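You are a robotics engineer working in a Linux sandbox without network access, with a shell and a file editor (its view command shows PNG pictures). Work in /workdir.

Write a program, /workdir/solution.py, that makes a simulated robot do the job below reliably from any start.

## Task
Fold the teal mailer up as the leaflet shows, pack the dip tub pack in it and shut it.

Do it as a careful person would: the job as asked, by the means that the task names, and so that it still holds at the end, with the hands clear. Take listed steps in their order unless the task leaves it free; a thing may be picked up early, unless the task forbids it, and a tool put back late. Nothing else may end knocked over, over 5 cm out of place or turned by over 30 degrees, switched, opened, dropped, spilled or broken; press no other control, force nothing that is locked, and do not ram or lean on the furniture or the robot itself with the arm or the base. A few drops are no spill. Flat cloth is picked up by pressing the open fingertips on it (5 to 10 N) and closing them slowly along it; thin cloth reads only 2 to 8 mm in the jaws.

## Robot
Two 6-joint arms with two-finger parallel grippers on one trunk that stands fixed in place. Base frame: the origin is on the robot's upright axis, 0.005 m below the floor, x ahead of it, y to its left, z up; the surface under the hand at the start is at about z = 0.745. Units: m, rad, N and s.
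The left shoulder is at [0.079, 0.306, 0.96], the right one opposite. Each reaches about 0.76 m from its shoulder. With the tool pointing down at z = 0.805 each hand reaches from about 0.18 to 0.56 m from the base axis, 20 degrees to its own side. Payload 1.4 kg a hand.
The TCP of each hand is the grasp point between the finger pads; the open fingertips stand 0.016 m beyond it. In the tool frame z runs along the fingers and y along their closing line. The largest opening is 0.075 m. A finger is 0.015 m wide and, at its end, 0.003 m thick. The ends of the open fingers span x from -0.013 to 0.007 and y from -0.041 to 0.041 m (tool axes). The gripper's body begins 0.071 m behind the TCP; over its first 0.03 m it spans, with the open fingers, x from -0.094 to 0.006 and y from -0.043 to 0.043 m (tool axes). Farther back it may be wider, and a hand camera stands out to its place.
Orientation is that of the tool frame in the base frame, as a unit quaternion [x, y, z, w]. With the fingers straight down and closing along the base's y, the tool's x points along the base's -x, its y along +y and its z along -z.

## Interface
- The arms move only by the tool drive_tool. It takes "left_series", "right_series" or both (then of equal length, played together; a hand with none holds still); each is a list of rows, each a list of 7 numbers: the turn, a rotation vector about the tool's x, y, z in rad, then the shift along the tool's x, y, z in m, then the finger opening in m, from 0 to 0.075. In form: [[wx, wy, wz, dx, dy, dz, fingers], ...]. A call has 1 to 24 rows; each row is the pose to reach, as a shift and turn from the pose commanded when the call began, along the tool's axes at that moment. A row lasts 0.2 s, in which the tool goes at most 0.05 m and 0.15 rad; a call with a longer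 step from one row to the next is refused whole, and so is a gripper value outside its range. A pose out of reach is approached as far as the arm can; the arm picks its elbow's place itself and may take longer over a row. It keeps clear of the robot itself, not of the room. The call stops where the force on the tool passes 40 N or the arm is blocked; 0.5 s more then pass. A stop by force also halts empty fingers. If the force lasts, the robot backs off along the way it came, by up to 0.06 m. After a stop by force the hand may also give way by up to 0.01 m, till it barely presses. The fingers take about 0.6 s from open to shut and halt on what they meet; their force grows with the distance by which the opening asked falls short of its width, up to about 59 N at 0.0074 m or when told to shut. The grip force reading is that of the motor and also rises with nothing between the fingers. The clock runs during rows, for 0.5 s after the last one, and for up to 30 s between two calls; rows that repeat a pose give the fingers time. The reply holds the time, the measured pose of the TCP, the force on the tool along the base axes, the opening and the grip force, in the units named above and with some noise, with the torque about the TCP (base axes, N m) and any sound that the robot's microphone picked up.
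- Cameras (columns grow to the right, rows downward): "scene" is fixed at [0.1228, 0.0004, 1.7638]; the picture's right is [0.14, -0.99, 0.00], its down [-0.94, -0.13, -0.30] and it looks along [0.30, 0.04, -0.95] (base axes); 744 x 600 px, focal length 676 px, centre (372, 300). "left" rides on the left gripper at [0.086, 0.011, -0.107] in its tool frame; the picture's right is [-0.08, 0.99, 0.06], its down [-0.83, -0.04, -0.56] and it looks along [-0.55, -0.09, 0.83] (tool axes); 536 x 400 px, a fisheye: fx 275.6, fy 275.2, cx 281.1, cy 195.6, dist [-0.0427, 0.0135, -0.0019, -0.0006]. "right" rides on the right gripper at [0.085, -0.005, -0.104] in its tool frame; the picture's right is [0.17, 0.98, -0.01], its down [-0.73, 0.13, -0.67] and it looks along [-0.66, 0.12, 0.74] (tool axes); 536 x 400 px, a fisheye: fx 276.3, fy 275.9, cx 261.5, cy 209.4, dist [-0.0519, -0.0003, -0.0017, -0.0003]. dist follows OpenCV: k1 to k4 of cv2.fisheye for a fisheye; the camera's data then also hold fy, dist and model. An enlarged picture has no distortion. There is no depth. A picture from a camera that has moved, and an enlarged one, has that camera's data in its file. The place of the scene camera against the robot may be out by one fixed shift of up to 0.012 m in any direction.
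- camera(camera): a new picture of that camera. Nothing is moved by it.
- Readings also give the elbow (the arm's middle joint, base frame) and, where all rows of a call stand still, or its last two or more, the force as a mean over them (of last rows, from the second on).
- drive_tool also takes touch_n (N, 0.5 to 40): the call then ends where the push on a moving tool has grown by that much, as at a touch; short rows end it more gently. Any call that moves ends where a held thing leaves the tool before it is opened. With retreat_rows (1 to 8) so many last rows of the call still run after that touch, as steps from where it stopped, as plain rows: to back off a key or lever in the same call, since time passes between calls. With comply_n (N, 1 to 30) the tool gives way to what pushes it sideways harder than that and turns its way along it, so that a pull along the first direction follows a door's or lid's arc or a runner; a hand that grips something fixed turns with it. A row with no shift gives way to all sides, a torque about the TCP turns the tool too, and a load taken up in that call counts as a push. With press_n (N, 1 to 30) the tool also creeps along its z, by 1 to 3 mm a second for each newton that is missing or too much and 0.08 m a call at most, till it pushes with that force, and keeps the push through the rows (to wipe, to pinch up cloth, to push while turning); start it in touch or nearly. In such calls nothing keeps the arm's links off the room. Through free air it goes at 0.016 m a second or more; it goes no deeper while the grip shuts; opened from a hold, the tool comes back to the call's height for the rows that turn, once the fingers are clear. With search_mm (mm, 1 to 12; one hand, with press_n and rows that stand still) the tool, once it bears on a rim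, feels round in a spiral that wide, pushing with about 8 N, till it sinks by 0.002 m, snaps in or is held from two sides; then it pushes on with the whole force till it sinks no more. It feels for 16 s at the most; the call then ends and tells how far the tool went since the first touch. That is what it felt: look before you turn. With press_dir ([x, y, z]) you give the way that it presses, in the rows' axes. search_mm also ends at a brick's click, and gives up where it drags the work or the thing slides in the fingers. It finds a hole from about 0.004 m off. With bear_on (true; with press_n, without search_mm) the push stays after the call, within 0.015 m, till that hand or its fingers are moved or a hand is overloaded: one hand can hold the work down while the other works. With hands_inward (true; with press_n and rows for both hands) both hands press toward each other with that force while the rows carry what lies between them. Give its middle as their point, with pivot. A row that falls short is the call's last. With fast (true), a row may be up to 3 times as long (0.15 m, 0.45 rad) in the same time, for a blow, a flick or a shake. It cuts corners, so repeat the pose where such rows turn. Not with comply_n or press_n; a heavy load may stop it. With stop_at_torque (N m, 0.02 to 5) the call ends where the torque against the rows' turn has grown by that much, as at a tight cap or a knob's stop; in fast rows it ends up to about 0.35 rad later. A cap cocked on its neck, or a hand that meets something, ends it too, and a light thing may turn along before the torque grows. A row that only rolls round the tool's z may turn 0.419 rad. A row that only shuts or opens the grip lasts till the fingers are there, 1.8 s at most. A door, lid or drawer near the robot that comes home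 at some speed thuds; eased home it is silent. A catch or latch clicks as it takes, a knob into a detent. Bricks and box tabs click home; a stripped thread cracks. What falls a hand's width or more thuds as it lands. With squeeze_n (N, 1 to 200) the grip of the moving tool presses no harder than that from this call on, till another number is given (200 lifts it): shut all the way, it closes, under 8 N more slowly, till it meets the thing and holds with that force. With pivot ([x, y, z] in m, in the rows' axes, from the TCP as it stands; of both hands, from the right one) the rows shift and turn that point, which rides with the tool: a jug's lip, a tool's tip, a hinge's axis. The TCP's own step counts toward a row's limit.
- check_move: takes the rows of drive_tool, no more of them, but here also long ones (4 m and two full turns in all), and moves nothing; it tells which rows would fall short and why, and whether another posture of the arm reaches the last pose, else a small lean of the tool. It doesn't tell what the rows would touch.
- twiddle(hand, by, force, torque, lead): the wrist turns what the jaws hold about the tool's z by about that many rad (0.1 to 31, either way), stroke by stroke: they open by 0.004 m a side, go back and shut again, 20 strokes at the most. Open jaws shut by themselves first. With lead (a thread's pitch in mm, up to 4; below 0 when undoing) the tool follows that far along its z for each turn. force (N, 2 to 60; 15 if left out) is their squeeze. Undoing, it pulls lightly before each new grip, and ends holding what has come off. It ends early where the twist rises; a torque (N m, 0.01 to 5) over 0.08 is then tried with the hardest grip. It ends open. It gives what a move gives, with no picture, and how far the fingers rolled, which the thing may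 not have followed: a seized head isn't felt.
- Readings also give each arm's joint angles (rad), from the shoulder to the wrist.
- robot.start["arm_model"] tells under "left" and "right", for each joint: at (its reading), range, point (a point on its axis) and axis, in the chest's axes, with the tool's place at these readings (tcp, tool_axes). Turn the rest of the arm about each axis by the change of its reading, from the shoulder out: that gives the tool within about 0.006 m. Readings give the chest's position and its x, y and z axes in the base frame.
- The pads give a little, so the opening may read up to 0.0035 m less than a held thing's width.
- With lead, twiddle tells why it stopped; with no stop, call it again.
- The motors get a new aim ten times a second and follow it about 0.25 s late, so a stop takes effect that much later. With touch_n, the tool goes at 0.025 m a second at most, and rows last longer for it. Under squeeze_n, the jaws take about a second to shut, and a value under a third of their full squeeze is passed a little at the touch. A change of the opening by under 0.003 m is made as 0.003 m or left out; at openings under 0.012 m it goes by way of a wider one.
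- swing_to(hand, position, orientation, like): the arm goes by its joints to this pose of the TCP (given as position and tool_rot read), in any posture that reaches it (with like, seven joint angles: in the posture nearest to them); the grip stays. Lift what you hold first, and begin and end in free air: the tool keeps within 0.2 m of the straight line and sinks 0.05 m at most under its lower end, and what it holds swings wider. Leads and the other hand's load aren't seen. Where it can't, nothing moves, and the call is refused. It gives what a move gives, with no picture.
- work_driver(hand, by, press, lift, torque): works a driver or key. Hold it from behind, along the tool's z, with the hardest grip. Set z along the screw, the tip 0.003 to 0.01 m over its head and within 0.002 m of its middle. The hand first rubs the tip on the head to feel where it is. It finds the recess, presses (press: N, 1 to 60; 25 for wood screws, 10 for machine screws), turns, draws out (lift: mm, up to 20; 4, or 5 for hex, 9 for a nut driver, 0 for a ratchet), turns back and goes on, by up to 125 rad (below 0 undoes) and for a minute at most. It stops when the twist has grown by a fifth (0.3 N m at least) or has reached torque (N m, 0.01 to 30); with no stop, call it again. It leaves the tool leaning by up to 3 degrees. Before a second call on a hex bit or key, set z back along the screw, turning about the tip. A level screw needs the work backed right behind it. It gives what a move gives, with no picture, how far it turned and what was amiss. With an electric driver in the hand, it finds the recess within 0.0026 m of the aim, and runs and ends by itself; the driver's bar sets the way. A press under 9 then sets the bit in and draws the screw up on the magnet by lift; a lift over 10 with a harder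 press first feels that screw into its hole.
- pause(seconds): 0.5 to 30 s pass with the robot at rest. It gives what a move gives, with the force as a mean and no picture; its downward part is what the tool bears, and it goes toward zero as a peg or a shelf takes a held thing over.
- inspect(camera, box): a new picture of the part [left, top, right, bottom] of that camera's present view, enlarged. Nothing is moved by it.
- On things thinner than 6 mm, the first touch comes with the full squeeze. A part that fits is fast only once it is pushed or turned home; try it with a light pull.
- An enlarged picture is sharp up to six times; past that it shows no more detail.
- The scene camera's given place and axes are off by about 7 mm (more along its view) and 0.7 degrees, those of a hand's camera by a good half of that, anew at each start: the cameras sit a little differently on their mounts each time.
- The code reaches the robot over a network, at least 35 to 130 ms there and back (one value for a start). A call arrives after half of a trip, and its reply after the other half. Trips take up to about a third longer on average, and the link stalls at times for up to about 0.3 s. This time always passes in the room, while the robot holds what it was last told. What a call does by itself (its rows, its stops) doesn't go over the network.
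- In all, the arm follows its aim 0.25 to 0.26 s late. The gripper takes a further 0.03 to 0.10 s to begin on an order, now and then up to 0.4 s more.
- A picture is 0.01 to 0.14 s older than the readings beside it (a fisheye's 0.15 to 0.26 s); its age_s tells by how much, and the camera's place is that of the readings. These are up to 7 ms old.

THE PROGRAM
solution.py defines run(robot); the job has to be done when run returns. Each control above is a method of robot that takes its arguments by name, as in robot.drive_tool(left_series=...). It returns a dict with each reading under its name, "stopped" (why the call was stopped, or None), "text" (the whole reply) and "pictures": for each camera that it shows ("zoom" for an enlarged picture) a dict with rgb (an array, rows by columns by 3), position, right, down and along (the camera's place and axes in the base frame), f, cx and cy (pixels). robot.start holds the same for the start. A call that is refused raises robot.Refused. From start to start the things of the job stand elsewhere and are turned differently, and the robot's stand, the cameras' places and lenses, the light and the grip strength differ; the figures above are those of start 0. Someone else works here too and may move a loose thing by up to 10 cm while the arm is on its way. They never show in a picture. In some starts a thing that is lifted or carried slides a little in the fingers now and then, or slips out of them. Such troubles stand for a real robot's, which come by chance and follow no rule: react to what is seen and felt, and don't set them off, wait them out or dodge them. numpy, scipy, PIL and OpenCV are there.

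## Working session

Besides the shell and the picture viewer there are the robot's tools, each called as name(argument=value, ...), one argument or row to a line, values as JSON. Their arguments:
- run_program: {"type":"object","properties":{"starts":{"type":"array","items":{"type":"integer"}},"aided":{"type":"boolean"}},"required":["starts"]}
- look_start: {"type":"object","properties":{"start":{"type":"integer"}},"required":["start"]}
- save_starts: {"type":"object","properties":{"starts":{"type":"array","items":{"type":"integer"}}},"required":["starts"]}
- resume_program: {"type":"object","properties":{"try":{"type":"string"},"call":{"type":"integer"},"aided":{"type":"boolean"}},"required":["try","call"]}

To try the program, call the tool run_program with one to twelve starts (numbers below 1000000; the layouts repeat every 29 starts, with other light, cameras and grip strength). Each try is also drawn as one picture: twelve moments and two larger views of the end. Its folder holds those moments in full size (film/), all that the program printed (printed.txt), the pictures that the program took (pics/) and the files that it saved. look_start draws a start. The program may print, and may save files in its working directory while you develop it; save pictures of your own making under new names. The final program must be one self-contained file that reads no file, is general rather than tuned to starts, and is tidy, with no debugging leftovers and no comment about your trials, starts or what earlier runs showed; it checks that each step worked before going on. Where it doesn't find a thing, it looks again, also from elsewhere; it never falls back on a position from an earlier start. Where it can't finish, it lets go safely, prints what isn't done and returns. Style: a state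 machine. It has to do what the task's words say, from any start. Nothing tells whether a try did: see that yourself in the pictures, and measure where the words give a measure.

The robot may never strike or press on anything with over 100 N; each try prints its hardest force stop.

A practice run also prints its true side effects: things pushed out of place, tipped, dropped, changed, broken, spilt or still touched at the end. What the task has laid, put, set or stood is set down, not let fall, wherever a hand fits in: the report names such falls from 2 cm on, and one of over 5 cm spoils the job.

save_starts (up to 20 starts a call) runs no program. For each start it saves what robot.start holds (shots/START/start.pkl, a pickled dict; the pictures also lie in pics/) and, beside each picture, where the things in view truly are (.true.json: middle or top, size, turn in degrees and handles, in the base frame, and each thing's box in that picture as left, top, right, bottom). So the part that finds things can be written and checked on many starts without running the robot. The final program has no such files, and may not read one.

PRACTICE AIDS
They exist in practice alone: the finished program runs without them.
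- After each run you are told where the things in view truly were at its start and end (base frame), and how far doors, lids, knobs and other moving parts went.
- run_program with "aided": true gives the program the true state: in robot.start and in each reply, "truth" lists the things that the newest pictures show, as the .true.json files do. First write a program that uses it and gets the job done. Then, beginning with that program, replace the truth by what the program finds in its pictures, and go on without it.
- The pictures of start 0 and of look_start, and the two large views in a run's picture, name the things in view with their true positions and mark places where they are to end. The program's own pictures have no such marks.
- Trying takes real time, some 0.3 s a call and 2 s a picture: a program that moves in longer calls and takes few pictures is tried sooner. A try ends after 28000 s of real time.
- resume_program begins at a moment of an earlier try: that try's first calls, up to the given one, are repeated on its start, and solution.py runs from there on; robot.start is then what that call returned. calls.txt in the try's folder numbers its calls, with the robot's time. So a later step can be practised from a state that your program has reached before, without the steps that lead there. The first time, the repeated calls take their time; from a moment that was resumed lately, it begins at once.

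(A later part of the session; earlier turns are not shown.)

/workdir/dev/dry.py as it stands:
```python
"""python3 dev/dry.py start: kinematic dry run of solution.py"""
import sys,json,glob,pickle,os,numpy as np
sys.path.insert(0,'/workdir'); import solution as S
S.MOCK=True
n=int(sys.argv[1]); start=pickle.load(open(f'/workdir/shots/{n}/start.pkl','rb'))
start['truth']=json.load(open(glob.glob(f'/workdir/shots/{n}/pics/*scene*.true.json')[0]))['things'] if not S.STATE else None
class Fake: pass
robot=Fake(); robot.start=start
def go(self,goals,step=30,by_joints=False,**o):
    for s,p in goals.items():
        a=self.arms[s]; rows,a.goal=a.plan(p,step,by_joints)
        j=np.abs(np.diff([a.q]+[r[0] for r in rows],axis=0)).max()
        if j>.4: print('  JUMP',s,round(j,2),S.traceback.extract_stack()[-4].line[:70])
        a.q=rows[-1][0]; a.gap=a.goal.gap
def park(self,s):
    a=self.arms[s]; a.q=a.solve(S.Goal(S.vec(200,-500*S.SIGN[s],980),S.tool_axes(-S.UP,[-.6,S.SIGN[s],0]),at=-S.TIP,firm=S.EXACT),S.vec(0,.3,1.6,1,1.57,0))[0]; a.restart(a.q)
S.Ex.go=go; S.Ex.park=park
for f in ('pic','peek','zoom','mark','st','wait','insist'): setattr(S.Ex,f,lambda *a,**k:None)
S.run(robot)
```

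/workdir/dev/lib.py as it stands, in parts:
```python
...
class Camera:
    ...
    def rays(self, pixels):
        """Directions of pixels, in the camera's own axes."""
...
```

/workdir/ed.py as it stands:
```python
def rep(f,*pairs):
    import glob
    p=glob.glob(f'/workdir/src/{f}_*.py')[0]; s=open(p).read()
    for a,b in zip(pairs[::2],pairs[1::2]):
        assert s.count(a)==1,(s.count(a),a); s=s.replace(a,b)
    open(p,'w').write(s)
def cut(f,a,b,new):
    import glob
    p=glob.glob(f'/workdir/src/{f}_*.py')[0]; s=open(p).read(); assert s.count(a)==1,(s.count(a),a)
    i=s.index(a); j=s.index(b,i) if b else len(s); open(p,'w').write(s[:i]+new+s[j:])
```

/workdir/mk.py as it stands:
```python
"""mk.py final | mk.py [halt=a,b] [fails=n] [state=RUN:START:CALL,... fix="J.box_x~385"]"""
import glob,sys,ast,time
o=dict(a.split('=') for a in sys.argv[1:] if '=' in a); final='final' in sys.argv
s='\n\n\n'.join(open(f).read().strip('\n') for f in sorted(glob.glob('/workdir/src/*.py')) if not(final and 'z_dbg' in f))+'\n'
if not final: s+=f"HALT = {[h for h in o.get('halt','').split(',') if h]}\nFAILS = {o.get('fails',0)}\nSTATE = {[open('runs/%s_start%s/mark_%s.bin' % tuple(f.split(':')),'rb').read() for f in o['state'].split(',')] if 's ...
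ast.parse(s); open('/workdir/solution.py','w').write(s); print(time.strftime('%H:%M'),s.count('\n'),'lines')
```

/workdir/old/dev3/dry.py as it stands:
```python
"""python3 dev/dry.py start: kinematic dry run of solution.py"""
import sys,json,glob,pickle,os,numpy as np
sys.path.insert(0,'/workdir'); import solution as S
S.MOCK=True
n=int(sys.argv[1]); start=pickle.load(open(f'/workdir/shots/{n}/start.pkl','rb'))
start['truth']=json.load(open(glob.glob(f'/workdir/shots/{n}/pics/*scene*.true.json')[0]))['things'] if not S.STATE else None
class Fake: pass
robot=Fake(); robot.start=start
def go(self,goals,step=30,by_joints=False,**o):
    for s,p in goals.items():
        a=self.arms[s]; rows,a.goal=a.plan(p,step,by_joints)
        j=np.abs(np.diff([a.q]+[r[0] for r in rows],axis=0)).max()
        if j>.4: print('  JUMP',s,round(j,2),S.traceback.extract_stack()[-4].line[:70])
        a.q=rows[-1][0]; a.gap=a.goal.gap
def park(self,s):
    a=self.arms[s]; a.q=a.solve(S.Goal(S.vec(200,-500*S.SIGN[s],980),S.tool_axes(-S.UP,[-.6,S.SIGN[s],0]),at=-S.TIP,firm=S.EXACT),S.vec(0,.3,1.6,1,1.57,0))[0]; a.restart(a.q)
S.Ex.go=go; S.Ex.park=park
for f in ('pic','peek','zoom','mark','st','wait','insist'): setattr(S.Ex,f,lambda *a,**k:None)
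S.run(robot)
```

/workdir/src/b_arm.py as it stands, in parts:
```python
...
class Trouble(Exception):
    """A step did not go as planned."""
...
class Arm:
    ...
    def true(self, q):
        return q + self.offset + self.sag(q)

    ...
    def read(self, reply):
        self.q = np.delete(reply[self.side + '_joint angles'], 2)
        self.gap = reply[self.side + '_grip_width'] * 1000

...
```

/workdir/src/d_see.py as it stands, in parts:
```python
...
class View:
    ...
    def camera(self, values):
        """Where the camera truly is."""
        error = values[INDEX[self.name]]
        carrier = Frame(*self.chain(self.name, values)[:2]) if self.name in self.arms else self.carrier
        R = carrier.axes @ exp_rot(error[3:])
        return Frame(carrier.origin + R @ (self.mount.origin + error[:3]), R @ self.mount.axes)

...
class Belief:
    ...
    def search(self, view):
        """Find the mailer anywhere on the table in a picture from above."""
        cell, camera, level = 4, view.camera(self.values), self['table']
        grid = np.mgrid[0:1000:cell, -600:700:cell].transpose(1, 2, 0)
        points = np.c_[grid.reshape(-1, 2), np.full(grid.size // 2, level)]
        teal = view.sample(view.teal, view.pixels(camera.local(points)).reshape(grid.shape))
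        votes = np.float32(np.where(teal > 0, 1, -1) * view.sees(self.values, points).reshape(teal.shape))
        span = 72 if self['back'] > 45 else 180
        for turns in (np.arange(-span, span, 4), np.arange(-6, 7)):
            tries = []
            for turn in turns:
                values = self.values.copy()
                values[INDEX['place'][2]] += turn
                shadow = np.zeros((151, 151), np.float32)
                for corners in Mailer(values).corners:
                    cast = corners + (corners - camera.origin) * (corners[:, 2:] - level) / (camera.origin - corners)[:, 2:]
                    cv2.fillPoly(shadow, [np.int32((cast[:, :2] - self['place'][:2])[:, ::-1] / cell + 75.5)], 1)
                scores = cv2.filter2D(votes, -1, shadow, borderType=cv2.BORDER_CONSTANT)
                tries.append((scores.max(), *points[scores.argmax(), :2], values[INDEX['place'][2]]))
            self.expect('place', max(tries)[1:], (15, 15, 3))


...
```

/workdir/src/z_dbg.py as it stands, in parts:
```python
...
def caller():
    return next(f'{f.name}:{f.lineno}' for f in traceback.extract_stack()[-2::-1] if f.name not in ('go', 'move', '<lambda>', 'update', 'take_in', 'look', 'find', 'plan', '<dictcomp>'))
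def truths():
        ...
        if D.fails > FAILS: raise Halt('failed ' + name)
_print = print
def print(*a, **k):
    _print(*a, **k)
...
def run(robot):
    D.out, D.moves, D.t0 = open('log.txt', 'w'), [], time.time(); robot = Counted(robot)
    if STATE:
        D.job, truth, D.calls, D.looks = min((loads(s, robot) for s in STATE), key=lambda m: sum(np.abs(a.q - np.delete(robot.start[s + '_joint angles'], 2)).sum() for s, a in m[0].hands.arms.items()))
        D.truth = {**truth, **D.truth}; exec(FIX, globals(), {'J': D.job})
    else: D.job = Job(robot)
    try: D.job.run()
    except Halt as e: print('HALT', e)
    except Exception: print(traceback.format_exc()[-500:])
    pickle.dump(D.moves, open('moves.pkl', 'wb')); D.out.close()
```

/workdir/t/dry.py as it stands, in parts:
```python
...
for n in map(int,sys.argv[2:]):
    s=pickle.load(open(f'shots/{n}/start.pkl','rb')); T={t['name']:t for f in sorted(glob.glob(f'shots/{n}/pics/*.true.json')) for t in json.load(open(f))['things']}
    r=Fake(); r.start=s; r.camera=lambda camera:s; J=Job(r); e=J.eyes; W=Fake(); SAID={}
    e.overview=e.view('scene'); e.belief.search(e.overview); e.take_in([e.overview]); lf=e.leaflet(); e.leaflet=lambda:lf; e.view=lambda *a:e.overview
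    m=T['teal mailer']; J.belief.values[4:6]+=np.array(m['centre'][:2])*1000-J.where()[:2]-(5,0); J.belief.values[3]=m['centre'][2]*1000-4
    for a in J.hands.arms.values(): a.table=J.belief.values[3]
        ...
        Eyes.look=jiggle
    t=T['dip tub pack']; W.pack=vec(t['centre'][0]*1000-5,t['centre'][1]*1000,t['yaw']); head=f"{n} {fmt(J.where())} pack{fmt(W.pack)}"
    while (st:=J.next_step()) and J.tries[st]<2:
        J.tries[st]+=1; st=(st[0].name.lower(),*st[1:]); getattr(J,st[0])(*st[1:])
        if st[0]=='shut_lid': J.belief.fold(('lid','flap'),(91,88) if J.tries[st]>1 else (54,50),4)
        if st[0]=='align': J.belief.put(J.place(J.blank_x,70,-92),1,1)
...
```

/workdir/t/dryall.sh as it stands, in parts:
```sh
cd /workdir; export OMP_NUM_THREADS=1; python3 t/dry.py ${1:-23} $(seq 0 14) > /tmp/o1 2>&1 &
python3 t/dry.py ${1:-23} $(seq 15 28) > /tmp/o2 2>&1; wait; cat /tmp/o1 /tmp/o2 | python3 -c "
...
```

```bash
cd /workdir && python3 - <<'EOF'
from ed import *
import json,glob
s=open('t/dry.py').read().replace("J.tries[st]+=1; st=","J.tries[st]+=1; nth=J.tries[st]; st=").replace("if J.tries[st]>1 else","if nth>1 else"); open('t/dry.py','w').write(s)
rep('d','''                    cast = corners + (corners - camera.origin) * (corners[:, 2:] - level) / (camera.origin - corners)[:, 2:]
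''','''                    rays = corners - camera.origin
                    cast = corners + rays * (level - corners[:, 2:]) / rays[:, 2:]
''')
C={}
for n in range(29):
    T={t['name']:t for f in sorted(glob.glob(f'shots/{n}/pics/*.true.json')) for t in json.load(open(f))['things']}
    C[n]=[round(x,3) for x in T['teal mailer']['centre'][:2]+T['dip tub pack']['centre'][:2]]
rep('z','_print = print\n','LAYOUTS = '+repr(C)+'''
def injected(method):
    names = [f.name for f in traceback.extract_stack()]
    for rule in D.rules:
        if rule[0] == method and rule[1] in names:
            rule[2] -= 1
            if rule[2] == 0: log('INJECT', rule); return True
def inject(cls, method, after):
    old = getattr(cls, method)
    def new(self, *a, **k):
        if not injected(method): return old(self, *a, **k)
        if method == 'find': return False
        if after: old(self, *a, **k)
        raise Trouble('injected')
    setattr(cls, method, new)
for spec in ((Bench, 'require', 0), (Eyes, 'look', 0), (Eyes, 'find', 0), (SideSteps, 'curl_strip', 1)): inject(*spec)
_print = print
''',"    if STATE:\n","""    here = [D.truth[n]['centre'][i] for n in ('teal mailer', 'dip tub pack') for i in (0, 1)] if INJECT and not STATE else 0
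    layout = min(LAYOUTS, key=lambda n: np.abs(np.array(LAYOUTS[n]) - here).sum())
    D.rules = [[m, f, int(k)] for n, m, f, k in (r.split(':') for r in INJECT) if int(n) % 29 == layout]
    if STATE:
""","('go', 'move', '<lambda>',","('go', 'move', 'new', '<lambda>',")
s=open('mk.py').read().replace("HALT = {","INJECT = {[h for h in o.get('inject','').split(',') if h]}\\nHALT = {"); open('mk.py','w').write(s)
EOF
python3 mk.py fails=4 inject=40:find:take_stock:1,40:find:find_pack:1,41:require:shut_lid:8,42:require:shut_lid:7,43:look:put_pack_in:1,44:curl_strip:roll_side:1,45:curl_strip:roll_side:2,46:look:hand_over:1,47:require:crease_back:1,48:require:fold_front:2,48:require:fold_wing:1,49:require:hold_ears:1,49:require:crease_wing:2,50:look:hand_over:2,51:require:fold_front:1,51:require:fold_flap:2,51:require:take_pack:3
```

```text
21:59 1991 lines
```

run_program(
  starts=[40,41,42,43,44,45,46,47,48,49,50,51],
  aided=true,
)

```text
start 40: the program ran to its end; ended at 997 s after 768 calls; force stops 0; side effects: none; picture: runs/093_start40/film.png
truly, at the start (base frame, m): teal mailer middle [0.269, 0.107, 0.732], turned -89.0 degrees; dip tub pack middle [0.363, -0.185, 0.751], turned 174.0 degrees; teal mailer inside top [0.273, 0.107, 0.734], turned -89.0 degrees; teal mailer left back ear middle [0.351, 0.232, 0.732], turned to 0.0 degrees (shut 90.0, open 0.0); teal mailer left outer wall middle [0.265, 0.241, 0.732], turned to -0.0 degrees (shut 90.0, open 0.0); teal mailer left wall top middle [0.264, 0.276, 0.732], turned to 0.0 degrees (shut 90.0, open 0.0); teal mailer back wall middle [0.356, 0.109, 0.732], turned to -0.0 degrees (shut 90.0, open 0.0); teal mailer left lid wing middle [0.44, 0.225, 0.732], turned to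 0.0 degrees (shut 90.0, open 0.0); teal mailer left inner wall middle [0.263, 0.311, 0.732], turned to 0.0 degrees (shut 90.0, open 0.0); teal mailer lid middle [0.442, 0.111, 0.732], turned to -0.0 degrees (shut 90.0, open 0.0); teal mailer left front ear middle [0.18, 0.227, 0.732], turned to -0.0 degrees (shut 90.0, open 0.0); teal mailer front wall middle [0.181, 0.105, 0.732], turned to -0.0 degrees (shut 90.0, open 0.0); teal mailer tuck flap middle [0.524, 0.114, 0.732], turned to -0.0 degrees (shut 90.0, open 0.0); teal mailer right back ear middle [0.358, -0.013, 0.732], turned to 0.0 degrees (shut 90.0, open 0.0); teal mailer right lid wing middle [0.445, -0.002, 0.732], turned to 0.0 degrees (shut 90.0, open 0.0); teal mailer right outer wall middle [0.272, -0.027, 0.732], turned to -0.0 degrees (shut 90.0, open 0.0)
truly, at the end (base frame, m): teal mailer middle [0.394, -0.006, 0.732], turned -93.0 degrees; teal mailer inside top [0.398, -0.006, 0.734], turned -93.0 degrees
truly, parts that move: teal mailer left back ear turns from 90 (shut) to 0 (open) degrees: 0 at the start, -0.1 to 158.4 on the way, 89.5 at the end; teal mailer left outer wall turns from 90 (shut) to 0 (open) degrees: -0 at the start, -0.4 to 90.6 on the way, 89.6 at the end; teal mailer left wall top turns from 90 (shut) to 0 (open) degrees: 0 at the start, 0 to 95.7 on the way, 80.3 at the end; teal mailer back wall turns from 90 (shut) to 0 (open) degrees: -0 at the start, -0 to 135.7 on the way, 91.2 at the end; teal mailer left lid wing turns from 90 (shut) to 0 (open) degrees: 0 at the start, -1.3 to 162.7 on the way, 95.9 at the end; teal mailer left inner wall turns from 90 (shut) to 0 (open) degrees: 0 at the start, 0 to 111.9 on the way, 99 at the end; teal mailer lid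 turns from 90 (shut) to 0 (open) degrees: -0 at the start, -9.1 to 91.3 on the way, 91.3 at the end; teal mailer left front ear turns from 90 (shut) to 0 (open) degrees: -0 at the start, -0 to 165.5 on the way, 89.6 at the end
The mailer is folded, packed and shut.

start 41: the program ran to its end; ended at 1049 s after 798 calls; force stops 0; side effects: none; picture: runs/093_start41/film.png
truly, at the start (base frame, m): teal mailer middle [0.465, 0.18, 0.742], turned -93.0 degrees; dip tub pack middle [0.579, -0.075, 0.76], turned 39.0 degrees; teal mailer inside top [0.469, 0.18, 0.743], turned -93.0 degrees; teal mailer front wall middle [0.383, 0.184, 0.742], turned to 0.0 degrees (shut 90.0, open 0.0); teal mailer left front ear middle [0.39, 0.299, 0.742], turned to -0.0 degrees (shut 90.0, open 0.0); teal mailer left outer wall middle [0.471, 0.302, 0.742], turned to -0.0 degrees (shut 90.0, open 0.0); teal mailer right front ear middle [0.378, 0.069, 0.742], turned to -0.0 degrees (shut 90.0, open 0.0); teal mailer left wall top middle [0.472, 0.332, 0.742], turned to 0.0 degrees (shut 90.0, open 0.0); teal mailer left inner wall middle [0.474, 0.362, 0.742], turned to 0.0 degrees (shut 90.0, open 0.0); teal mailer right outer wall middle [0.459, 0.058, 0.742], turned to -0.0 degrees (shut 90.0, open 0.0); teal mailer back wall middle [0.547, 0.176, 0.742], turned to -0.0 degrees (shut 90.0, open 0.0); teal mailer left back ear middle [0.551, 0.291, 0.742], turned to 0.0 degrees (shut 90.0, open 0.0); teal mailer right wall top middle [0.457, 0.028, 0.742], turned to 0.0 degrees (shut 90.0, open 0.0); teal mailer right inner wall middle [0.455, -0.002, 0.742], turned to 0.0 degrees (shut 90.0, open 0.0); teal mailer right back ear middle [0.539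, 0.061, 0.742], turned to 0.0 degrees (shut 90.0, open 0.0); teal mailer lid middle [0.627, 0.172, 0.742], turned to -0.0 degrees (shut 90.0, open 0.0)
truly, at the end (base frame, m): teal mailer middle [0.41, -0.006, 0.742], turned -98.0 degrees; teal mailer inside top [0.414, -0.006, 0.743], turned -98.0 degrees
truly, parts that move: teal mailer front wall turns from 90 (shut) to 0 (open) degrees: 0 at the start, -3.4 to 109.1 on the way, 89.4 at the end; teal mailer left front ear turns from 90 (shut) to 0 (open) degrees: -0 at the start, -0 to 166.6 on the way, 89.5 at the end; teal mailer left outer wall turns from 90 (shut) to 0 (open) degrees: -0 at the start, -0.1 to 90.7 on the way, 89.5 at the end; teal mailer right front ear turns from 90 (shut) to 0 (open) degrees: -0 at the start, -0 to 164.5 on the way, 89.5 at the end; teal mailer left wall top turns from 90 (shut) to 0 (open) degrees: 0 at the start, 0 to 99.2 on the way, 82.3 at the end; teal mailer left inner wall turns from 90 (shut) to 0 (open) degrees: 0 at the start, 0 to 111.9 on the way, 96.9 at the end; teal mailer right outer wall turns from 90 (shut) to 0 (open) degrees: -0 at the start, -0 to 90.5 on the way, 89.6 at the end; teal mailer back wall turns from 90 (shut) to 0 (open) degrees: -0 at the start, -0 to 133.1 on the way, 91.1 at the end
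shut_lid: injected
The mailer is folded, packed and shut.

start 42: the program ran to its end; ended at 960 s after 788 calls; force stops 0; side effects: none; picture: runs/093_start42/film.png
truly, at the start (base frame, m): teal mailer middle [0.278, 0.224, 0.74], turned -87.0 degrees; dip tub pack middle [0.384, -0.18, 0.758], turned -25.0 degrees; teal mailer inside top [0.282, 0.224, 0.741], turned -87.0 degrees; teal mailer right inner wall middle [0.287, 0.034, 0.74], turned to 0.0 degrees (shut 90.0, open 0.0); teal mailer right wall top middle [0.286, 0.065, 0.74], turned to 0.0 degrees (shut 90.0, open 0.0); teal mailer left outer wall middle [0.272, 0.351, 0.74], turned to -0.0 degrees (shut 90.0, open 0.0); teal mailer right outer wall middle [0.284, 0.096, 0.74], turned to -0.0 degrees (shut 90.0, open 0.0); teal mailer left wall top middle [0.27, 0.382, 0.74], turned to 0.0 degrees (shut 90.0, open 0.0); teal mailer left back ear middle [0.357, 0.349, 0.74], turned to 0.0 degrees (shut 90.0, open 0.0); teal mailer back wall middle [0.365, 0.228, 0.74], turned to -0.0 degrees (shut 90.0, open 0.0); teal mailer left front ear middle [0.187, 0.341, 0.74], turned to -0.0 degrees (shut 90.0, open 0.0); teal mailer front wall middle [0.192, 0.219, 0.74], turned to 0.0 degrees (shut 90.0, open 0.0); teal mailer right front ear middle [0.199, 0.098, 0.74], turned to -0.0 degrees (shut 90.0, open 0.0); teal mailer left inner wall middle [0.268, 0.413, 0.74], turned to 0.0 degrees (shut 90.0, open 0.0); teal mailer right back ear middle [0.369, 0.106, 0.74], turned to 0.0 degrees (shut 90.0, open 0.0); teal mailer left lid wing middle [0.445, 0.341, 0.74], turned to 0.0 degrees (shut 90.0, open 0.0)
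truly, at the end (base frame, m): teal mailer middle [0.387, 0.006, 0.74], turned -91.0 degrees; teal mailer inside top [0.392, 0.006, 0.741], turned -91.0 degrees
truly, parts that move: teal mailer right inner wall turns from 90 (shut) to 0 (open) degrees: 0 at the start, 0 to 108.8 on the way, 99.8 at the end; teal mailer right wall top turns from 90 (shut) to 0 (open) degrees: 0 at the start, -0.1 to 99.5 on the way, 79.4 at the end; teal mailer left outer wall turns from 90 (shut) to 0 (open) degrees: -0 at the start, -0.1 to 90.7 on the way, 89.6 at the end; teal mailer right outer wall turns from 90 (shut) to 0 (open) degrees: -0 at the start, -0 to 90.5 on the way, 89.6 at the end; teal mailer left wall top turns from 90 (shut) to 0 (open) degrees: 0 at the start, 0 to 98.9 on the way, 80.6 at the end; teal mailer left back ear turns from 90 (shut) to 0 (open) degrees: 0 at the start, -0.2 to 161.4 on the way, 89.5 at the end; teal mailer back wall turns from 90 (shut) to 0 (open) degrees: -0 at the start, -0 to 135.5 on the way, 91.3 at the end; teal mailer left front ear turns from 90 (shut) to 0 (open) degrees: -0 at the start, -0 to 163.7 on the way, 89.5 at the end
shut_lid: injected
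The mailer is folded, packed and shut.

start 43: the program ran to its end; ended at 1028 s after 782 calls; force stops 0; side effects: none; picture: runs/093_start43/film.png
truly, at the start (base frame, m): teal mailer middle [0.411, 0.212, 0.744], turned -101.0 degrees; dip tub pack middle [0.48, -0.09, 0.763], turned 27.0 degrees; teal mailer inside top [0.415, 0.211, 0.746], turned -101.0 degrees; teal mailer front wall middle [0.329, 0.228, 0.744], turned to 0.0 degrees (shut 90.0, open 0.0); teal mailer right front ear middle [0.306, 0.108, 0.744], turned to -0.0 degrees (shut 90.0, open 0.0); teal mailer left front ear middle [0.353, 0.348, 0.744], turned to -0.0 degrees (shut 90.0, open 0.0); teal mailer right outer wall middle [0.386, 0.082, 0.744], turned to -0.0 degrees (shut 90.0, open 0.0); teal mailer left outer wall middle [0.436, 0.342, 0.744], turned to -0.0 degrees (shut 90.0, open 0.0); teal mailer back wall middle [0.494, 0.196, 0.744], turned to -0.0 degrees (shut 90.0, open 0.0); teal mailer right wall top middle [0.379, 0.049, 0.744], turned to 0.0 degrees (shut 90.0, open 0.0); teal mailer left wall top middle [0.443, 0.375, 0.744], turned to 0.0 degrees (shut 90.0, open 0.0); teal mailer right back ear middle [0.469, 0.076, 0.744], turned to 0.0 degrees (shut 90.0, open 0.0); teal mailer left back ear middle [0.516, 0.316, 0.744], turned to 0.0 degrees (shut 90.0, open 0.0); teal mailer right inner wall middle [0.373, 0.016, 0.744], turned to 0.0 degrees (shut 90.0, open 0.0); teal mailer left inner wall middle [0.449, 0.408, 0.744], turned to 0.0 degrees (shut 90.0, open 0.0); teal mailer lid middle [0.575, 0.18, 0.744], turned to -0.0 degrees (shut 90.0, open 0.0)
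truly, at the end (base frame, m): teal mailer middle [0.403, -0.008, 0.744], turned -92.0 degrees; teal mailer inside top [0.407, -0.009, 0.746], turned -92.0 degrees
truly, parts that move: teal mailer front wall turns from 90 (shut) to 0 (open) degrees: 0 at the start, -5.3 to 108.5 on the way, 89.2 at the end; teal mailer right front ear turns from 90 (shut) to 0 (open) degrees: -0 at the start, -0 to 164.1 on the way, 89.5 at the end; teal mailer left front ear turns from 90 (shut) to 0 (open) degrees: -0 at the start, -0 to 165 on the way, 89.5 at the end; teal mailer right outer wall turns from 90 (shut) to 0 (open) degrees: -0 at the start, -0.2 to 90.4 on the way, 89.6 at the end; teal mailer left outer wall turns from 90 (shut) to 0 (open) degrees: -0 at the start, -0.6 to 90.6 on the way, 89.6 at the end; teal mailer back wall turns from 90 (shut) to 0 (open) degrees: -0 at the start, -0 to 134.6 on the way, 91.2 at the end; teal mailer right wall top turns from 90 (shut) to 0 (open) degrees: 0 at the start, 0 to 99.3 on the way, 80.6 at the end; teal mailer left wall top turns from 90 (shut) to 0 (open) degrees: 0 at the start, 0 to 98.6 on the way, 80.1 at the end
park_pack: the pack is not where it was
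put_pack_in: injected
The mailer is folded, packed and shut.

start 44: the program ran to its end; ended at 1044 s after 790 calls; force stops 0; side effects: none; picture: runs/093_start44/film.png
truly, at the start (base frame, m): teal mailer middle [0.414, 0.236, 0.743], turned -84.0 degrees; dip tub pack middle [0.466, -0.148, 0.761], turned -6.0 degrees; teal mailer inside top [0.418, 0.236, 0.744], turned -84.0 degrees; teal mailer front wall middle [0.333, 0.228, 0.743], turned to 0.0 degrees (shut 90.0, open 0.0); teal mailer left front ear middle [0.321, 0.351, 0.743], turned to -0.0 degrees (shut 90.0, open 0.0); teal mailer right front ear middle [0.346, 0.105, 0.743], turned to -0.0 degrees (shut 90.0, open 0.0); teal mailer left outer wall middle [0.401, 0.365, 0.743], turned to -0.0 degrees (shut 90.0, open 0.0); teal mailer left wall top middle [0.397, 0.395, 0.743], turned to 0.0 degrees (shut 90.0, open 0.0); teal mailer right outer wall middle [0.427, 0.106, 0.743], turned to -0.0 degrees (shut 90.0, open 0.0); teal mailer back wall middle [0.495, 0.244, 0.743], turned to -0.0 degrees (shut 90.0, open 0.0); teal mailer left inner wall middle [0.395, 0.425, 0.743], turned to 0.0 degrees (shut 90.0, open 0.0); teal mailer right wall top middle [0.43, 0.076, 0.743], turned to 0.0 degrees (shut 90.0, open 0.0); teal mailer left back ear middle [0.481, 0.367, 0.743], turned to 0.0 degrees (shut 90.0, open 0.0); teal mailer right back ear middle [0.506, 0.121, 0.743], turned to 0.0 degrees (shut 90.0, open 0.0); teal mailer right inner wall middle [0.433, 0.046, 0.743], turned to 0.0 degrees (shut 90.0, open 0.0); teal mailer lid middle [0.574, 0.252, 0.743], turned to -0.0 degrees (shut 90.0, open 0.0)
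truly, at the end (base frame, m): teal mailer middle [0.382, -0.006, 0.743], turned -90.0 degrees
truly, parts that move: teal mailer front wall turns from 90 (shut) to 0 (open) degrees: 0 at the start, -1.7 to 108.5 on the way, 89 at the end; teal mailer left front ear turns from 90 (shut) to 0 (open) degrees: -0 at the start, -0 to 166 on the way, 89.5 at the end; teal mailer right front ear turns from 90 (shut) to 0 (open) degrees: -0 at the start, -0 to 165.2 on the way, 89.5 at the end; teal mailer left outer wall turns from 90 (shut) to 0 (open) degrees: -0 at the start, -0.1 to 90.6 on the way, 89.6 at the end; teal mailer left wall top turns from 90 (shut) to 0 (open) degrees: 0 at the start, 0 to 98.2 on the way, 79.4 at the end; teal mailer right outer wall turns from 90 (shut) to 0 (open) degrees: -0 at the start, -0.1 to 90.7 on the way, 89.6 at the end; teal mailer back wall turns from 90 (shut) to 0 (open) degrees: -0 at the start, -0 to 132.3 on the way, 91.4 at the end; teal mailer left inner wall turns from 90 (shut) to 0 (open) degrees: 0 at the start, 0 to 111.7 on the way, 99.7 at the end
roll_side: injected
The mailer is folded, packed and shut.

start 45: the program ran to its end; ended at 974 s after 776 calls; force stops 0; side effects: none; picture: runs/093_start45/film.png
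truly, at the start (base frame, m): teal mailer middle [0.349, 0.105, 0.732], turned -85.0 degrees; dip tub pack middle [0.306, -0.215, 0.751], turned -145.0 degrees; teal mailer inside top [0.354, 0.106, 0.734], turned -85.0 degrees; teal mailer right inner wall middle [0.367, -0.083, 0.732], turned to 0.0 degrees (shut 90.0, open 0.0); teal mailer right wall top middle [0.364, -0.052, 0.732], turned to 0.0 degrees (shut 90.0, open 0.0); teal mailer right front ear middle [0.274, -0.022, 0.732], turned to -0.0 degrees (shut 90.0, open 0.0); teal mailer right outer wall middle [0.361, -0.02, 0.732], turned to -0.0 degrees (shut 90.0, open 0.0); teal mailer left outer wall middle [0.337, 0.231, 0.732], turned to -0.0 degrees (shut 90.0, open 0.0); teal mailer left wall top middle [0.334, 0.263, 0.732], turned to 0.0 degrees (shut 90.0, open 0.0); teal mailer left back ear middle [0.424, 0.233, 0.732], turned to 0.0 degrees (shut 90.0, open 0.0); teal mailer left front ear middle [0.251, 0.217, 0.732], turned to -0.0 degrees (shut 90.0, open 0.0); teal mailer left inner wall middle [0.331, 0.294, 0.732], turned to 0.0 degrees (shut 90.0, open 0.0); teal mailer right back ear middle [0.446, -0.006, 0.732], turned to 0.0 degrees (shut 90.0, open 0.0); teal mailer back wall middle [0.437, 0.114, 0.732], turned to -0.0 degrees (shut 90.0, open 0.0); teal mailer front wall middle [0.262, 0.097, 0.732], turned to 0.0 degrees (shut 90.0, open 0.0); teal mailer left lid wing middle [0.513, 0.229, 0.732], turned to 0.0 degrees (shut 90.0, open 0.0)
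truly, at the end (base frame, m): teal mailer middle [0.389, -0.002, 0.732], turned -91.0 degrees
truly, parts that move: teal mailer right inner wall turns from 90 (shut) to 0 (open) degrees: 0 at the start, 0 to 111.2 on the way, 98.8 at the end; teal mailer right wall top turns from 90 (shut) to 0 (open) degrees: 0 at the start, 0 to 99.5 on the way, 80.3 at the end; teal mailer right front ear turns from 90 (shut) to 0 (open) degrees: -0 at the start, -0 to 165.4 on the way, 89.5 at the end; teal mailer right outer wall turns from 90 (shut) to 0 (open) degrees: -0 at the start, -0.5 to 90.5 on the way, 89.6 at the end; teal mailer left outer wall turns from 90 (shut) to 0 (open) degrees: -0 at the start, -0.8 to 90.6 on the way, 89.6 at the end; teal mailer left wall top turns from 90 (shut) to 0 (open) degrees: 0 at the start, 0 to 99.4 on the way, 80.2 at the end; teal mailer left back ear turns from 90 (shut) to 0 (open) degrees: 0 at the start, -0.1 to 158.8 on the way, 89.5 at the end; teal mailer left front ear turns from 90 (shut) to 0 (open) degrees: -0 at the start, -0 to 166.2 on the way, 89.5 at the end
roll_side: injected
The mailer is folded, packed and shut.

start 46: the program ran to its end; ended at 1066 s after 812 calls; force stops 0; side effects: none; picture: runs/093_start46/film.png
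truly, at the start (base frame, m): teal mailer middle [0.347, 0.068, 0.742], turned -120.0 degrees; dip tub pack middle [0.461, -0.249, 0.761], turned 102.0 degrees; teal mailer inside top [0.35, 0.066, 0.744], turned -120.0 degrees; teal mailer right back ear middle [0.354, -0.081, 0.742], turned to 0.0 degrees (shut 90.0, open 0.0); teal mailer right lid wing middle [0.431, -0.114, 0.742], turned to 0.0 degrees (shut 90.0, open 0.0); teal mailer front wall middle [0.276, 0.109, 0.742], turned to -0.0 degrees (shut 90.0, open 0.0); teal mailer right inner wall middle [0.246, -0.105, 0.742], turned to 0.0 degrees (shut 90.0, open 0.0); teal mailer left front ear middle [0.339, 0.216, 0.742], turned to -0.0 degrees (shut 90.0, open 0.0); teal mailer right wall top middle [0.263, -0.077, 0.742], turned to 0.0 degrees (shut 90.0, open 0.0); teal mailer right outer wall middle [0.279, -0.048, 0.742], turned to 0.0 degrees (shut 90.0, open 0.0); teal mailer left outer wall middle [0.414, 0.183, 0.742], turned to -0.0 degrees (shut 90.0, open 0.0); teal mailer left wall top middle [0.431, 0.212, 0.742], turned to 0.0 degrees (shut 90.0, open 0.0); teal mailer left inner wall middle [0.447, 0.24, 0.742], turned to 0.0 degrees (shut 90.0, open 0.0); teal mailer back wall middle [0.418, 0.026, 0.742], turned to -0.0 degrees (shut 90.0, open 0.0); teal mailer right front ear middle [0.214, 0.001, 0.742], turned to -0.0 degrees (shut 90.0, open 0.0); teal mailer left back ear middle [0.479, 0.134, 0.742], turned to 0.0 degrees (shut 90.0, open 0.0)
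truly, at the end (base frame, m): teal mailer middle [0.395, 0.003, 0.742], turned -92.0 degrees; teal mailer inside top [0.399, 0.003, 0.744], turned -92.0 degrees
truly, parts that move: teal mailer right back ear turns from 90 (shut) to 0 (open) degrees: 0 at the start, -0.2 to 158 on the way, 89.5 at the end; teal mailer right lid wing turns from 90 (shut) to 0 (open) degrees: 0 at the start, 0 to 155.5 on the way, 92.5 at the end; teal mailer front wall turns from 90 (shut) to 0 (open) degrees: -0 at the start, -0.8 to 109.1 on the way, 89.2 at the end; teal mailer right inner wall turns from 90 (shut) to 0 (open) degrees: 0 at the start, -1 to 108.7 on the way, 99.3 at the end; teal mailer left front ear turns from 90 (shut) to 0 (open) degrees: -0 at the start, -0 to 165.8 on the way, 89.5 at the end; teal mailer right wall top turns from 90 (shut) to 0 (open) degrees: 0 at the start, -0.2 to 99.5 on the way, 79.9 at the end; teal mailer right outer wall turns from 90 (shut) to 0 (open) degrees: 0 at the start, -0.3 to 90.5 on the way, 89.6 at the end; teal mailer left outer wall turns from 90 (shut) to 0 (open) degrees: -0 at the start, -0.4 to 90.6 on the way, 89.6 at the end
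fold_back: injected
The mailer is folded, packed and shut.

start 47: the program ran to its end; ended at 458 s after 286 calls; force stops 1, the hardest at 40 N; side effects: tub mailer left roll is still touched; picture: runs/093_start47/film.png
truly, at the start (base frame, m): teal mailer middle [0.307, 0.122, 0.744], turned -98.0 degrees; dip tub pack middle [0.388, -0.218, 0.762], turned -179.0 degrees; teal mailer inside top [0.311, 0.121, 0.745], turned -98.0 degrees; teal mailer back wall middle [0.391, 0.11, 0.744], turned to -0.0 degrees (shut 90.0, open 0.0); teal mailer left back ear middle [0.405, 0.229, 0.744], turned to 0.0 degrees (shut 90.0, open 0.0); teal mailer left outer wall middle [0.324, 0.246, 0.744], turned to -0.0 degrees (shut 90.0, open 0.0); teal mailer left wall top middle [0.328, 0.277, 0.744], turned to 0.0 degrees (shut 90.0, open 0.0); teal mailer front wall middle [0.224, 0.133, 0.744], turned to 0.0 degrees (shut 90.0, open 0.0); teal mailer left front ear middle [0.241, 0.251, 0.744], turned to -0.0 degrees (shut 90.0, open 0.0); teal mailer left lid wing middle [0.487, 0.205, 0.744], turned to 0.0 degrees (shut 90.0, open 0.0); teal mailer lid middle [0.472, 0.099, 0.744], turned to -0.0 degrees (shut 90.0, open 0.0); teal mailer left inner wall middle [0.332, 0.307, 0.744], turned to 0.0 degrees (shut 90.0, open 0.0); teal mailer right back ear middle [0.373, -0.007, 0.744], turned to 0.0 degrees (shut 90.0, open 0.0); teal mailer right outer wall middle [0.29, -0.003, 0.744], turned to -0.0 degrees (shut 90.0, open 0.0); teal mailer right lid wing middle [0.458, -0.006, 0.744], turned to 0.0 degrees (shut 90.0, open 0.0); teal mailer right front ear middle [0.209, 0.015, 0.744], turned to -0.0 degrees (shut 90.0, open 0.0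)
truly, at the end (base frame, m): teal mailer middle [0.283, 0.478, 0.845], turned 29.0 degrees; dip tub pack middle [0.56, -0.217, 0.762], turned 176.0 degrees; teal mailer left front ear middle [0.219, 0.407, 0.95], turned to 0.1 degrees (shut 90.0, open 0.0); teal mailer front wall middle [0.318, 0.463, 0.912], turned to 50.6 degrees (shut 90.0, open 0.0); teal mailer left outer wall middle [0.179, 0.421, 0.886], turned to 1.0 degrees (shut 90.0, open 0.0); teal mailer left wall top middle [0.154, 0.407, 0.897], turned to 0.5 degrees (shut 90.0, open 0.0); teal mailer left inner wall middle [0.128, 0.393, 0.907], turned to 0.3 degrees (shut 90.0, open 0.0); teal mailer right front ear middle [0.38, 0.525, 0.877], turned to 97.1 degrees (shut 90.0, open 0.0); teal mailer left back ear middle [0.141, 0.47, 0.84], turned to 0.5 degrees (shut 90.0, open 0.0); teal mailer back wall middle [0.238, 0.526, 0.8], turned to 42.5 degrees (shut 90.0, open 0.0); teal mailer right outer wall middle [0.386, 0.537, 0.805], turned to 2.0 degrees (shut 90.0, open 0.0); teal mailer left lid wing middle [0.107, 0.547, 0.825], turned to 0.9 degrees (shut 90.0, open 0.0); teal mailer lid middle [0.195, 0.596, 0.79], turned to 0.0 degrees (shut 90.0, open 0.0); teal mailer right wall top middle [0.411, 0.552, 0.796], turned to 1.4 degrees (shut 90.0, open 0.0); teal mailer right back ear middle [0.337, 0.58, 0.762], turned to 0.7 degrees (shut 90.0, open 0.0); teal mailer right inner wall middle [0.436, 0.568, 0.787], turned to 1.4 degrees (shut 90.0, open 0.0)
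truly, parts that move: teal mailer back wall turns from 90 (shut) to 0 (open) degrees: -0 at the start, -0 to 92 on the way, 42.5 at the end; teal mailer left back ear turns from 90 (shut) to 0 (open) degrees: 0 at the start, 0 to 0.5 on the way, 0.5 at the end; teal mailer left outer wall turns from 90 (shut) to 0 (open) degrees: -0 at the start, -0 to 1 on the way, 1 at the end; teal mailer left wall top turns from 90 (shut) to 0 (open) degrees: 0 at the start, 0 to 0.6 on the way, 0.5 at the end; teal mailer front wall turns from 90 (shut) to 0 (open) degrees: 0 at the start, -2.8 to 109.8 on the way, 50.6 at the end; teal mailer left front ear turns from 90 (shut) to 0 (open) degrees: -0 at the start, -0 to 0.1 on the way, 0.1 at the end; teal mailer left lid wing turns from 90 (shut) to 0 (open) degrees: 0 at the start, 0 to 1 on the way, 0.9 at the end; teal mailer lid turns from 90 (shut) to 0 (open) degrees: -0 at the start, -0 to 13.5 on the way, 0 at the end
fold_back: injected
fold_ear: a move was stopped in row 10 (right hand): the force on the tool passed its limit at 40 N (the readings are from after the stop); the commanded pose is now the measured one
take_stock: the mailer is not to be seen
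take_stock: the mailer is not to be seen
take_stock: the mailer is not to be seen
HALT failed take_stock

start 48: the program ran to its end; ended at 970 s after 763 calls; force stops 0; side effects: none; picture: runs/093_start48/film.png
truly, at the start (base frame, m): teal mailer middle [0.268, 0.188, 0.748], turned -94.0 degrees; dip tub pack middle [0.369, -0.08, 0.767], turned 14.0 degrees; teal mailer inside top [0.272, 0.187, 0.749], turned -94.0 degrees; teal mailer left outer wall middle [0.277, 0.319, 0.748], turned to -0.0 degrees (shut 90.0, open 0.0); teal mailer left wall top middle [0.279, 0.35, 0.748], turned to 0.0 degrees (shut 90.0, open 0.0); teal mailer left front ear middle [0.196, 0.316, 0.748], turned to -0.0 degrees (shut 90.0, open 0.0); teal mailer left inner wall middle [0.281, 0.381, 0.748], turned to 0.0 degrees (shut 90.0, open 0.0); teal mailer left back ear middle [0.357, 0.306, 0.748], turned to 0.0 degrees (shut 90.0, open 0.0); teal mailer front wall middle [0.187, 0.193, 0.748], turned to -0.0 degrees (shut 90.0, open 0.0); teal mailer back wall middle [0.35, 0.182, 0.748], turned to -0.0 degrees (shut 90.0, open 0.0); teal mailer left lid wing middle [0.438, 0.289, 0.748], turned to 0.0 degrees (shut 90.0, open 0.0); teal mailer lid middle [0.43, 0.177, 0.748], turned to -0.0 degrees (shut 90.0, open 0.0); teal mailer right front ear middle [0.18, 0.07, 0.748], turned to -0.0 degrees (shut 90.0, open 0.0); teal mailer right outer wall middle [0.259, 0.056, 0.748], turned to -0.0 degrees (shut 90.0, open 0.0); teal mailer right back ear middle [0.34, 0.059, 0.748], turned to 0.0 degrees (shut 90.0, open 0.0); teal mailer right wall top middle [0.257, 0.025, 0.748], turned to 0.0 degrees (shut 90.0, open 0.0)
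truly, at the end (base frame, m): teal mailer middle [0.392, -0.005, 0.748], turned -91.0 degrees; teal mailer inside top [0.396, -0.005, 0.749], turned -91.0 degrees
truly, parts that move: teal mailer left outer wall turns from 90 (shut) to 0 (open) degrees: -0 at the start, -0 to 90.6 on the way, 89.6 at the end; teal mailer left wall top turns from 90 (shut) to 0 (open) degrees: 0 at the start, 0 to 99.3 on the way, 79.8 at the end; teal mailer left front ear turns from 90 (shut) to 0 (open) degrees: -0 at the start, -0 to 166.2 on the way, 89.5 at the end; teal mailer left inner wall turns from 90 (shut) to 0 (open) degrees: 0 at the start, 0 to 112.6 on the way, 99.3 at the end; teal mailer left back ear turns from 90 (shut) to 0 (open) degrees: 0 at the start, -0.1 to 163 on the way, 89.5 at the end; teal mailer front wall turns from 90 (shut) to 0 (open) degrees: -0 at the start, -0.3 to 109.9 on the way, 89.1 at the end; teal mailer back wall turns from 90 (shut) to 0 (open) degrees: -0 at the start, -0 to 135.1 on the way, 91.3 at the end; teal mailer left lid wing turns from 90 (shut) to 0 (open) degrees: 0 at the start, 0 to 161.9 on the way, 96.3 at the end
fold_front: injected
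fold_wing: injected
The mailer is folded, packed and shut.

start 49: the program ran to its end; ended at 1181 s after 899 calls; force stops 0; side effects: none; picture: runs/093_start49/film.png
truly, at the start (base frame, m): teal mailer middle [0.47, 0.197, 0.739], turned -97.0 degrees; dip tub pack middle [0.666, -0.025, 0.758], turned 73.0 degrees; teal mailer inside top [0.474, 0.197, 0.741], turned -97.0 degrees; teal mailer front wall middle [0.386, 0.207, 0.739], turned to 0.0 degrees (shut 90.0, open 0.0); teal mailer right front ear middle [0.374, 0.092, 0.739], turned to -0.0 degrees (shut 90.0, open 0.0); teal mailer left front ear middle [0.401, 0.323, 0.739], turned to -0.0 degrees (shut 90.0, open 0.0); teal mailer right outer wall middle [0.456, 0.074, 0.739], turned to -0.0 degrees (shut 90.0, open 0.0); teal mailer right wall top middle [0.452, 0.042, 0.739], turned to 0.0 degrees (shut 90.0, open 0.0); teal mailer left outer wall middle [0.485, 0.321, 0.739], turned to -0.0 degrees (shut 90.0, open 0.0); teal mailer right inner wall middle [0.448, 0.01, 0.739], turned to 0.0 degrees (shut 90.0, open 0.0); teal mailer left wall top middle [0.488, 0.353, 0.739], turned to 0.0 degrees (shut 90.0, open 0.0); teal mailer back wall middle [0.555, 0.187, 0.739], turned to -0.0 degrees (shut 90.0, open 0.0); teal mailer left inner wall middle [0.492, 0.384, 0.739], turned to 0.0 degrees (shut 90.0, open 0.0); teal mailer right back ear middle [0.54, 0.072, 0.739], turned to 0.0 degrees (shut 90.0, open 0.0); teal mailer left back ear middle [0.567, 0.303, 0.739], turned to 0.0 degrees (shut 90.0, open 0.0)
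truly, at the end (base frame, m): teal mailer middle [0.399, -0.004, 0.739], turned -91.0 degrees; teal mailer inside top [0.403, -0.004, 0.741], turned -91.0 degrees
truly, parts that move: teal mailer front wall turns from 90 (shut) to 0 (open) degrees: 0 at the start, -5 to 109.3 on the way, 89.2 at the end; teal mailer right front ear turns from 90 (shut) to 0 (open) degrees: -0 at the start, -0 to 164.7 on the way, 89.5 at the end; teal mailer left front ear turns from 90 (shut) to 0 (open) degrees: -0 at the start, -0 to 165.8 on the way, 89.5 at the end; teal mailer right outer wall turns from 90 (shut) to 0 (open) degrees: -0 at the start, -0.2 to 90.5 on the way, 89.6 at the end; teal mailer right wall top turns from 90 (shut) to 0 (open) degrees: 0 at the start, 0 to 99.5 on the way, 80.5 at the end; teal mailer left outer wall turns from 90 (shut) to 0 (open) degrees: -0 at the start, -0.7 to 90.6 on the way, 89.6 at the end; teal mailer right inner wall turns from 90 (shut) to 0 (open) degrees: 0 at the start, 0 to 110.7 on the way, 98.7 at the end; teal mailer left wall top turns from 90 (shut) to 0 (open) degrees: 0 at the start, 0 to 98.8 on the way, 80.6 at the end
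roll_side: injected
crease_wing: injected
The mailer is folded, packed and shut.

start 50: the program ran to its end; ended at 1379 s after 1057 calls; force stops 0; side effects: tub mailer back is still touched; tub mailer flap is still touched; picture: runs/093_start50/film.png
truly, at the start (base frame, m): teal mailer middle [0.449, 0.167, 0.739], turned -114.0 degrees; dip tub pack middle [0.448, -0.139, 0.757], turned -4.0 degrees; teal mailer inside top [0.453, 0.165, 0.74], turned -114.0 degrees; teal mailer front wall middle [0.366, 0.203, 0.739], turned to 0.0 degrees (shut 90.0, open 0.0); teal mailer left front ear middle [0.415, 0.31, 0.739], turned to -0.0 degrees (shut 90.0, open 0.0); teal mailer right front ear middle [0.32, 0.094, 0.739], turned to -0.0 degrees (shut 90.0, open 0.0); teal mailer left outer wall middle [0.499, 0.282, 0.739], turned to -0.0 degrees (shut 90.0, open 0.0); teal mailer right outer wall middle [0.398, 0.051, 0.739], turned to -0.0 degrees (shut 90.0, open 0.0); teal mailer left wall top middle [0.513, 0.313, 0.739], turned to 0.0 degrees (shut 90.0, open 0.0); teal mailer right wall top middle [0.385, 0.02, 0.739], turned to 0.0 degrees (shut 90.0, open 0.0); teal mailer left inner wall middle [0.526, 0.344, 0.739], turned to 0.0 degrees (shut 90.0, open 0.0); teal mailer back wall middle [0.532, 0.13, 0.739], turned to -0.0 degrees (shut 90.0, open 0.0); teal mailer right inner wall middle [0.371, -0.01, 0.739], turned to 0.0 degrees (shut 90.0, open 0.0); teal mailer left back ear middle [0.577, 0.239, 0.739], turned to 0.0 degrees (shut 90.0, open 0.0); teal mailer right back ear middle [0.483, 0.023, 0.739], turned to 0.0 degrees (shut 90.0, open 0.0); teal mailer lid middle [0.613, 0.095, 0.739], turned to -0.0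 degrees (shut 90.0, open 0.0)
truly, at the end (base frame, m): teal mailer middle [0.412, -0.008, 0.748], turned -71.0 degrees; dip tub pack middle [0.427, 0.001, 0.767], turned 106.0 degrees; teal mailer tuck flap middle [0.371, -0.022, 0.846], turned to 85.9 degrees (shut 90.0, open 0.0); teal mailer back wall middle [0.472, 0.012, 0.769], turned to 89.8 degrees (shut 90.0, open 0.0); teal mailer lid middle [0.432, -0.002, 0.833], turned to 63.5 degrees (shut 90.0, open 0.0); teal mailer front wall middle [0.36, -0.026, 0.787], turned to 90.6 degrees (shut 90.0, open 0.0); teal mailer left inner wall middle [0.388, 0.077, 0.78], turned to 99.1 degrees (shut 90.0, open 0.0); teal mailer left lid wing middle [0.392, 0.072, 0.815], turned to 93.5 degrees (shut 90.0, open 0.0); teal mailer left outer wall middle [0.386, 0.084, 0.778], turned to 89.6 degrees (shut 90.0, open 0.0); teal mailer left wall top middle [0.391, 0.082, 0.809], turned to 80.1 degrees (shut 90.0, open 0.0); teal mailer right lid wing middle [0.445, -0.083, 0.815], turned to 94.8 degrees (shut 90.0, open 0.0); teal mailer right wall top middle [0.45, -0.092, 0.809], turned to 80.7 degrees (shut 90.0, open 0.0); teal mailer right front ear middle [0.414, -0.104, 0.781], turned to 89.5 degrees (shut 90.0, open 0.0); teal mailer right inner wall middle [0.444, -0.09, 0.78], turned to 98.6 degrees (shut 90.0, open 0.0); teal mailer right outer wall middle [0.446, -0.097, 0.778], turned to 89.6 degrees (shut 90.0, open 0.0); mailer leaflet middle [0.885, 0.078, 0.87], turned -96.0 degrees
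truly, parts that move: teal mailer front wall turns from 90 (shut) to 0 (open) degrees: 0 at the start, -3.5 to 109.8 on the way, 90.6 at the end; teal mailer left front ear turns from 90 (shut) to 0 (open) degrees: -0 at the start, -0 to 163.8 on the way, 89.5 at the end; teal mailer right front ear turns from 90 (shut) to 0 (open) degrees: -0 at the start, -0 to 164.7 on the way, 89.5 at the end; teal mailer left outer wall turns from 90 (shut) to 0 (open) degrees: -0 at the start, -0.5 to 90.6 on the way, 89.6 at the end; teal mailer right outer wall turns from 90 (shut) to 0 (open) degrees: -0 at the start, -0.1 to 90.5 on the way, 89.6 at the end; teal mailer left wall top turns from 90 (shut) to 0 (open) degrees: 0 at the start, 0 to 99.4 on the way, 80.1 at the end; teal mailer right wall top turns from 90 (shut) to 0 (open) degrees: 0 at the start, 0 to 99.5 on the way, 80.7 at the end; teal mailer left inner wall turns from 90 (shut) to 0 (open) degrees: 0 at the start, 0 to 111.6 on the way, 99.1 at the end
fold_back: the right hand has no strip
fold_back: injected
shut_lid: the mailer does not look as expected
shut_lid: the flap has slipped out of the jaws
shut_lid: the flap has slipped out of the jaws
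HALT failed shut_lid

start 51: the program ran to its end; ended at 1052 s after 839 calls; force stops 0; side effects: none; picture: runs/093_start51/film.png
truly, at the start (base frame, m): teal mailer middle [0.342, 0.318, 0.74], turned -140.0 degrees; dip tub pack middle [0.33, 0.029, 0.759], turned -80.0 degrees; teal mailer inside top [0.345, 0.315, 0.742], turned -140.0 degrees; teal mailer right outer wall middle [0.249, 0.239, 0.74], turned to -0.0 degrees (shut 90.0, open 0.0); teal mailer right front ear middle [0.202, 0.306, 0.74], turned to -0.0 degrees (shut 90.0, open 0.0); teal mailer right wall top middle [0.225, 0.22, 0.74], turned to 0.0 degrees (shut 90.0, open 0.0); teal mailer front wall middle [0.289, 0.381, 0.74], turned to 0.0 degrees (shut 90.0, open 0.0); teal mailer right inner wall middle [0.202, 0.2, 0.74], turned to 0.0 degrees (shut 90.0, open 0.0); teal mailer right back ear middle [0.307, 0.181, 0.74], turned to 0.0 degrees (shut 90.0, open 0.0); teal mailer right lid wing middle [0.37, 0.125, 0.74], turned to 0.0 degrees (shut 90.0, open 0.0); teal mailer back wall middle [0.396, 0.254, 0.74], turned to -0.0 degrees (shut 90.0, open 0.0); teal mailer left front ear middle [0.377, 0.454, 0.74], turned to -0.0 degrees (shut 90.0, open 0.0); teal mailer left outer wall middle [0.435, 0.396, 0.74], turned to -0.0 degrees (shut 90.0, open 0.0); teal mailer lid middle [0.448, 0.192, 0.74], turned to -0.0 degrees (shut 90.0, open 0.0); teal mailer left back ear middle [0.483, 0.329, 0.74], turned to 0.0 degrees (shut 90.0, open 0.0); teal mailer left wall top middle [0.459, 0.416, 0.74], turned to 0.0 degrees (shut 90.0, open 0.0)
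truly, at the end (base frame, m): teal mailer middle [0.381, -0.005, 0.74], turned -92.0 degrees
truly, parts that move: teal mailer right outer wall turns from 90 (shut) to 0 (open) degrees: -0 at the start, -0.6 to 90.5 on the way, 89.6 at the end; teal mailer right front ear turns from 90 (shut) to 0 (open) degrees: -0 at the start, -0 to 165.4 on the way, 89.5 at the end; teal mailer right wall top turns from 90 (shut) to 0 (open) degrees: 0 at the start, 0 to 99.4 on the way, 80 at the end; teal mailer front wall turns from 90 (shut) to 0 (open) degrees: 0 at the start, -0.3 to 109.6 on the way, 89.1 at the end; teal mailer right inner wall turns from 90 (shut) to 0 (open) degrees: 0 at the start, 0 to 109.5 on the way, 99.2 at the end; teal mailer right back ear turns from 90 (shut) to 0 (open) degrees: 0 at the start, -0.2 to 156.4 on the way, 89.5 at the end; teal mailer right lid wing turns from 90 (shut) to 0 (open) degrees: 0 at the start, -0.9 to 158 on the way, 93.9 at the end; teal mailer back wall turns from 90 (shut) to 0 (open) degrees: -0 at the start, -0 to 135.9 on the way, 91.3 at the end
park_pack: injected
fold_front: injected
fold_flap: injected
The mailer is folded, packed and shut.
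```

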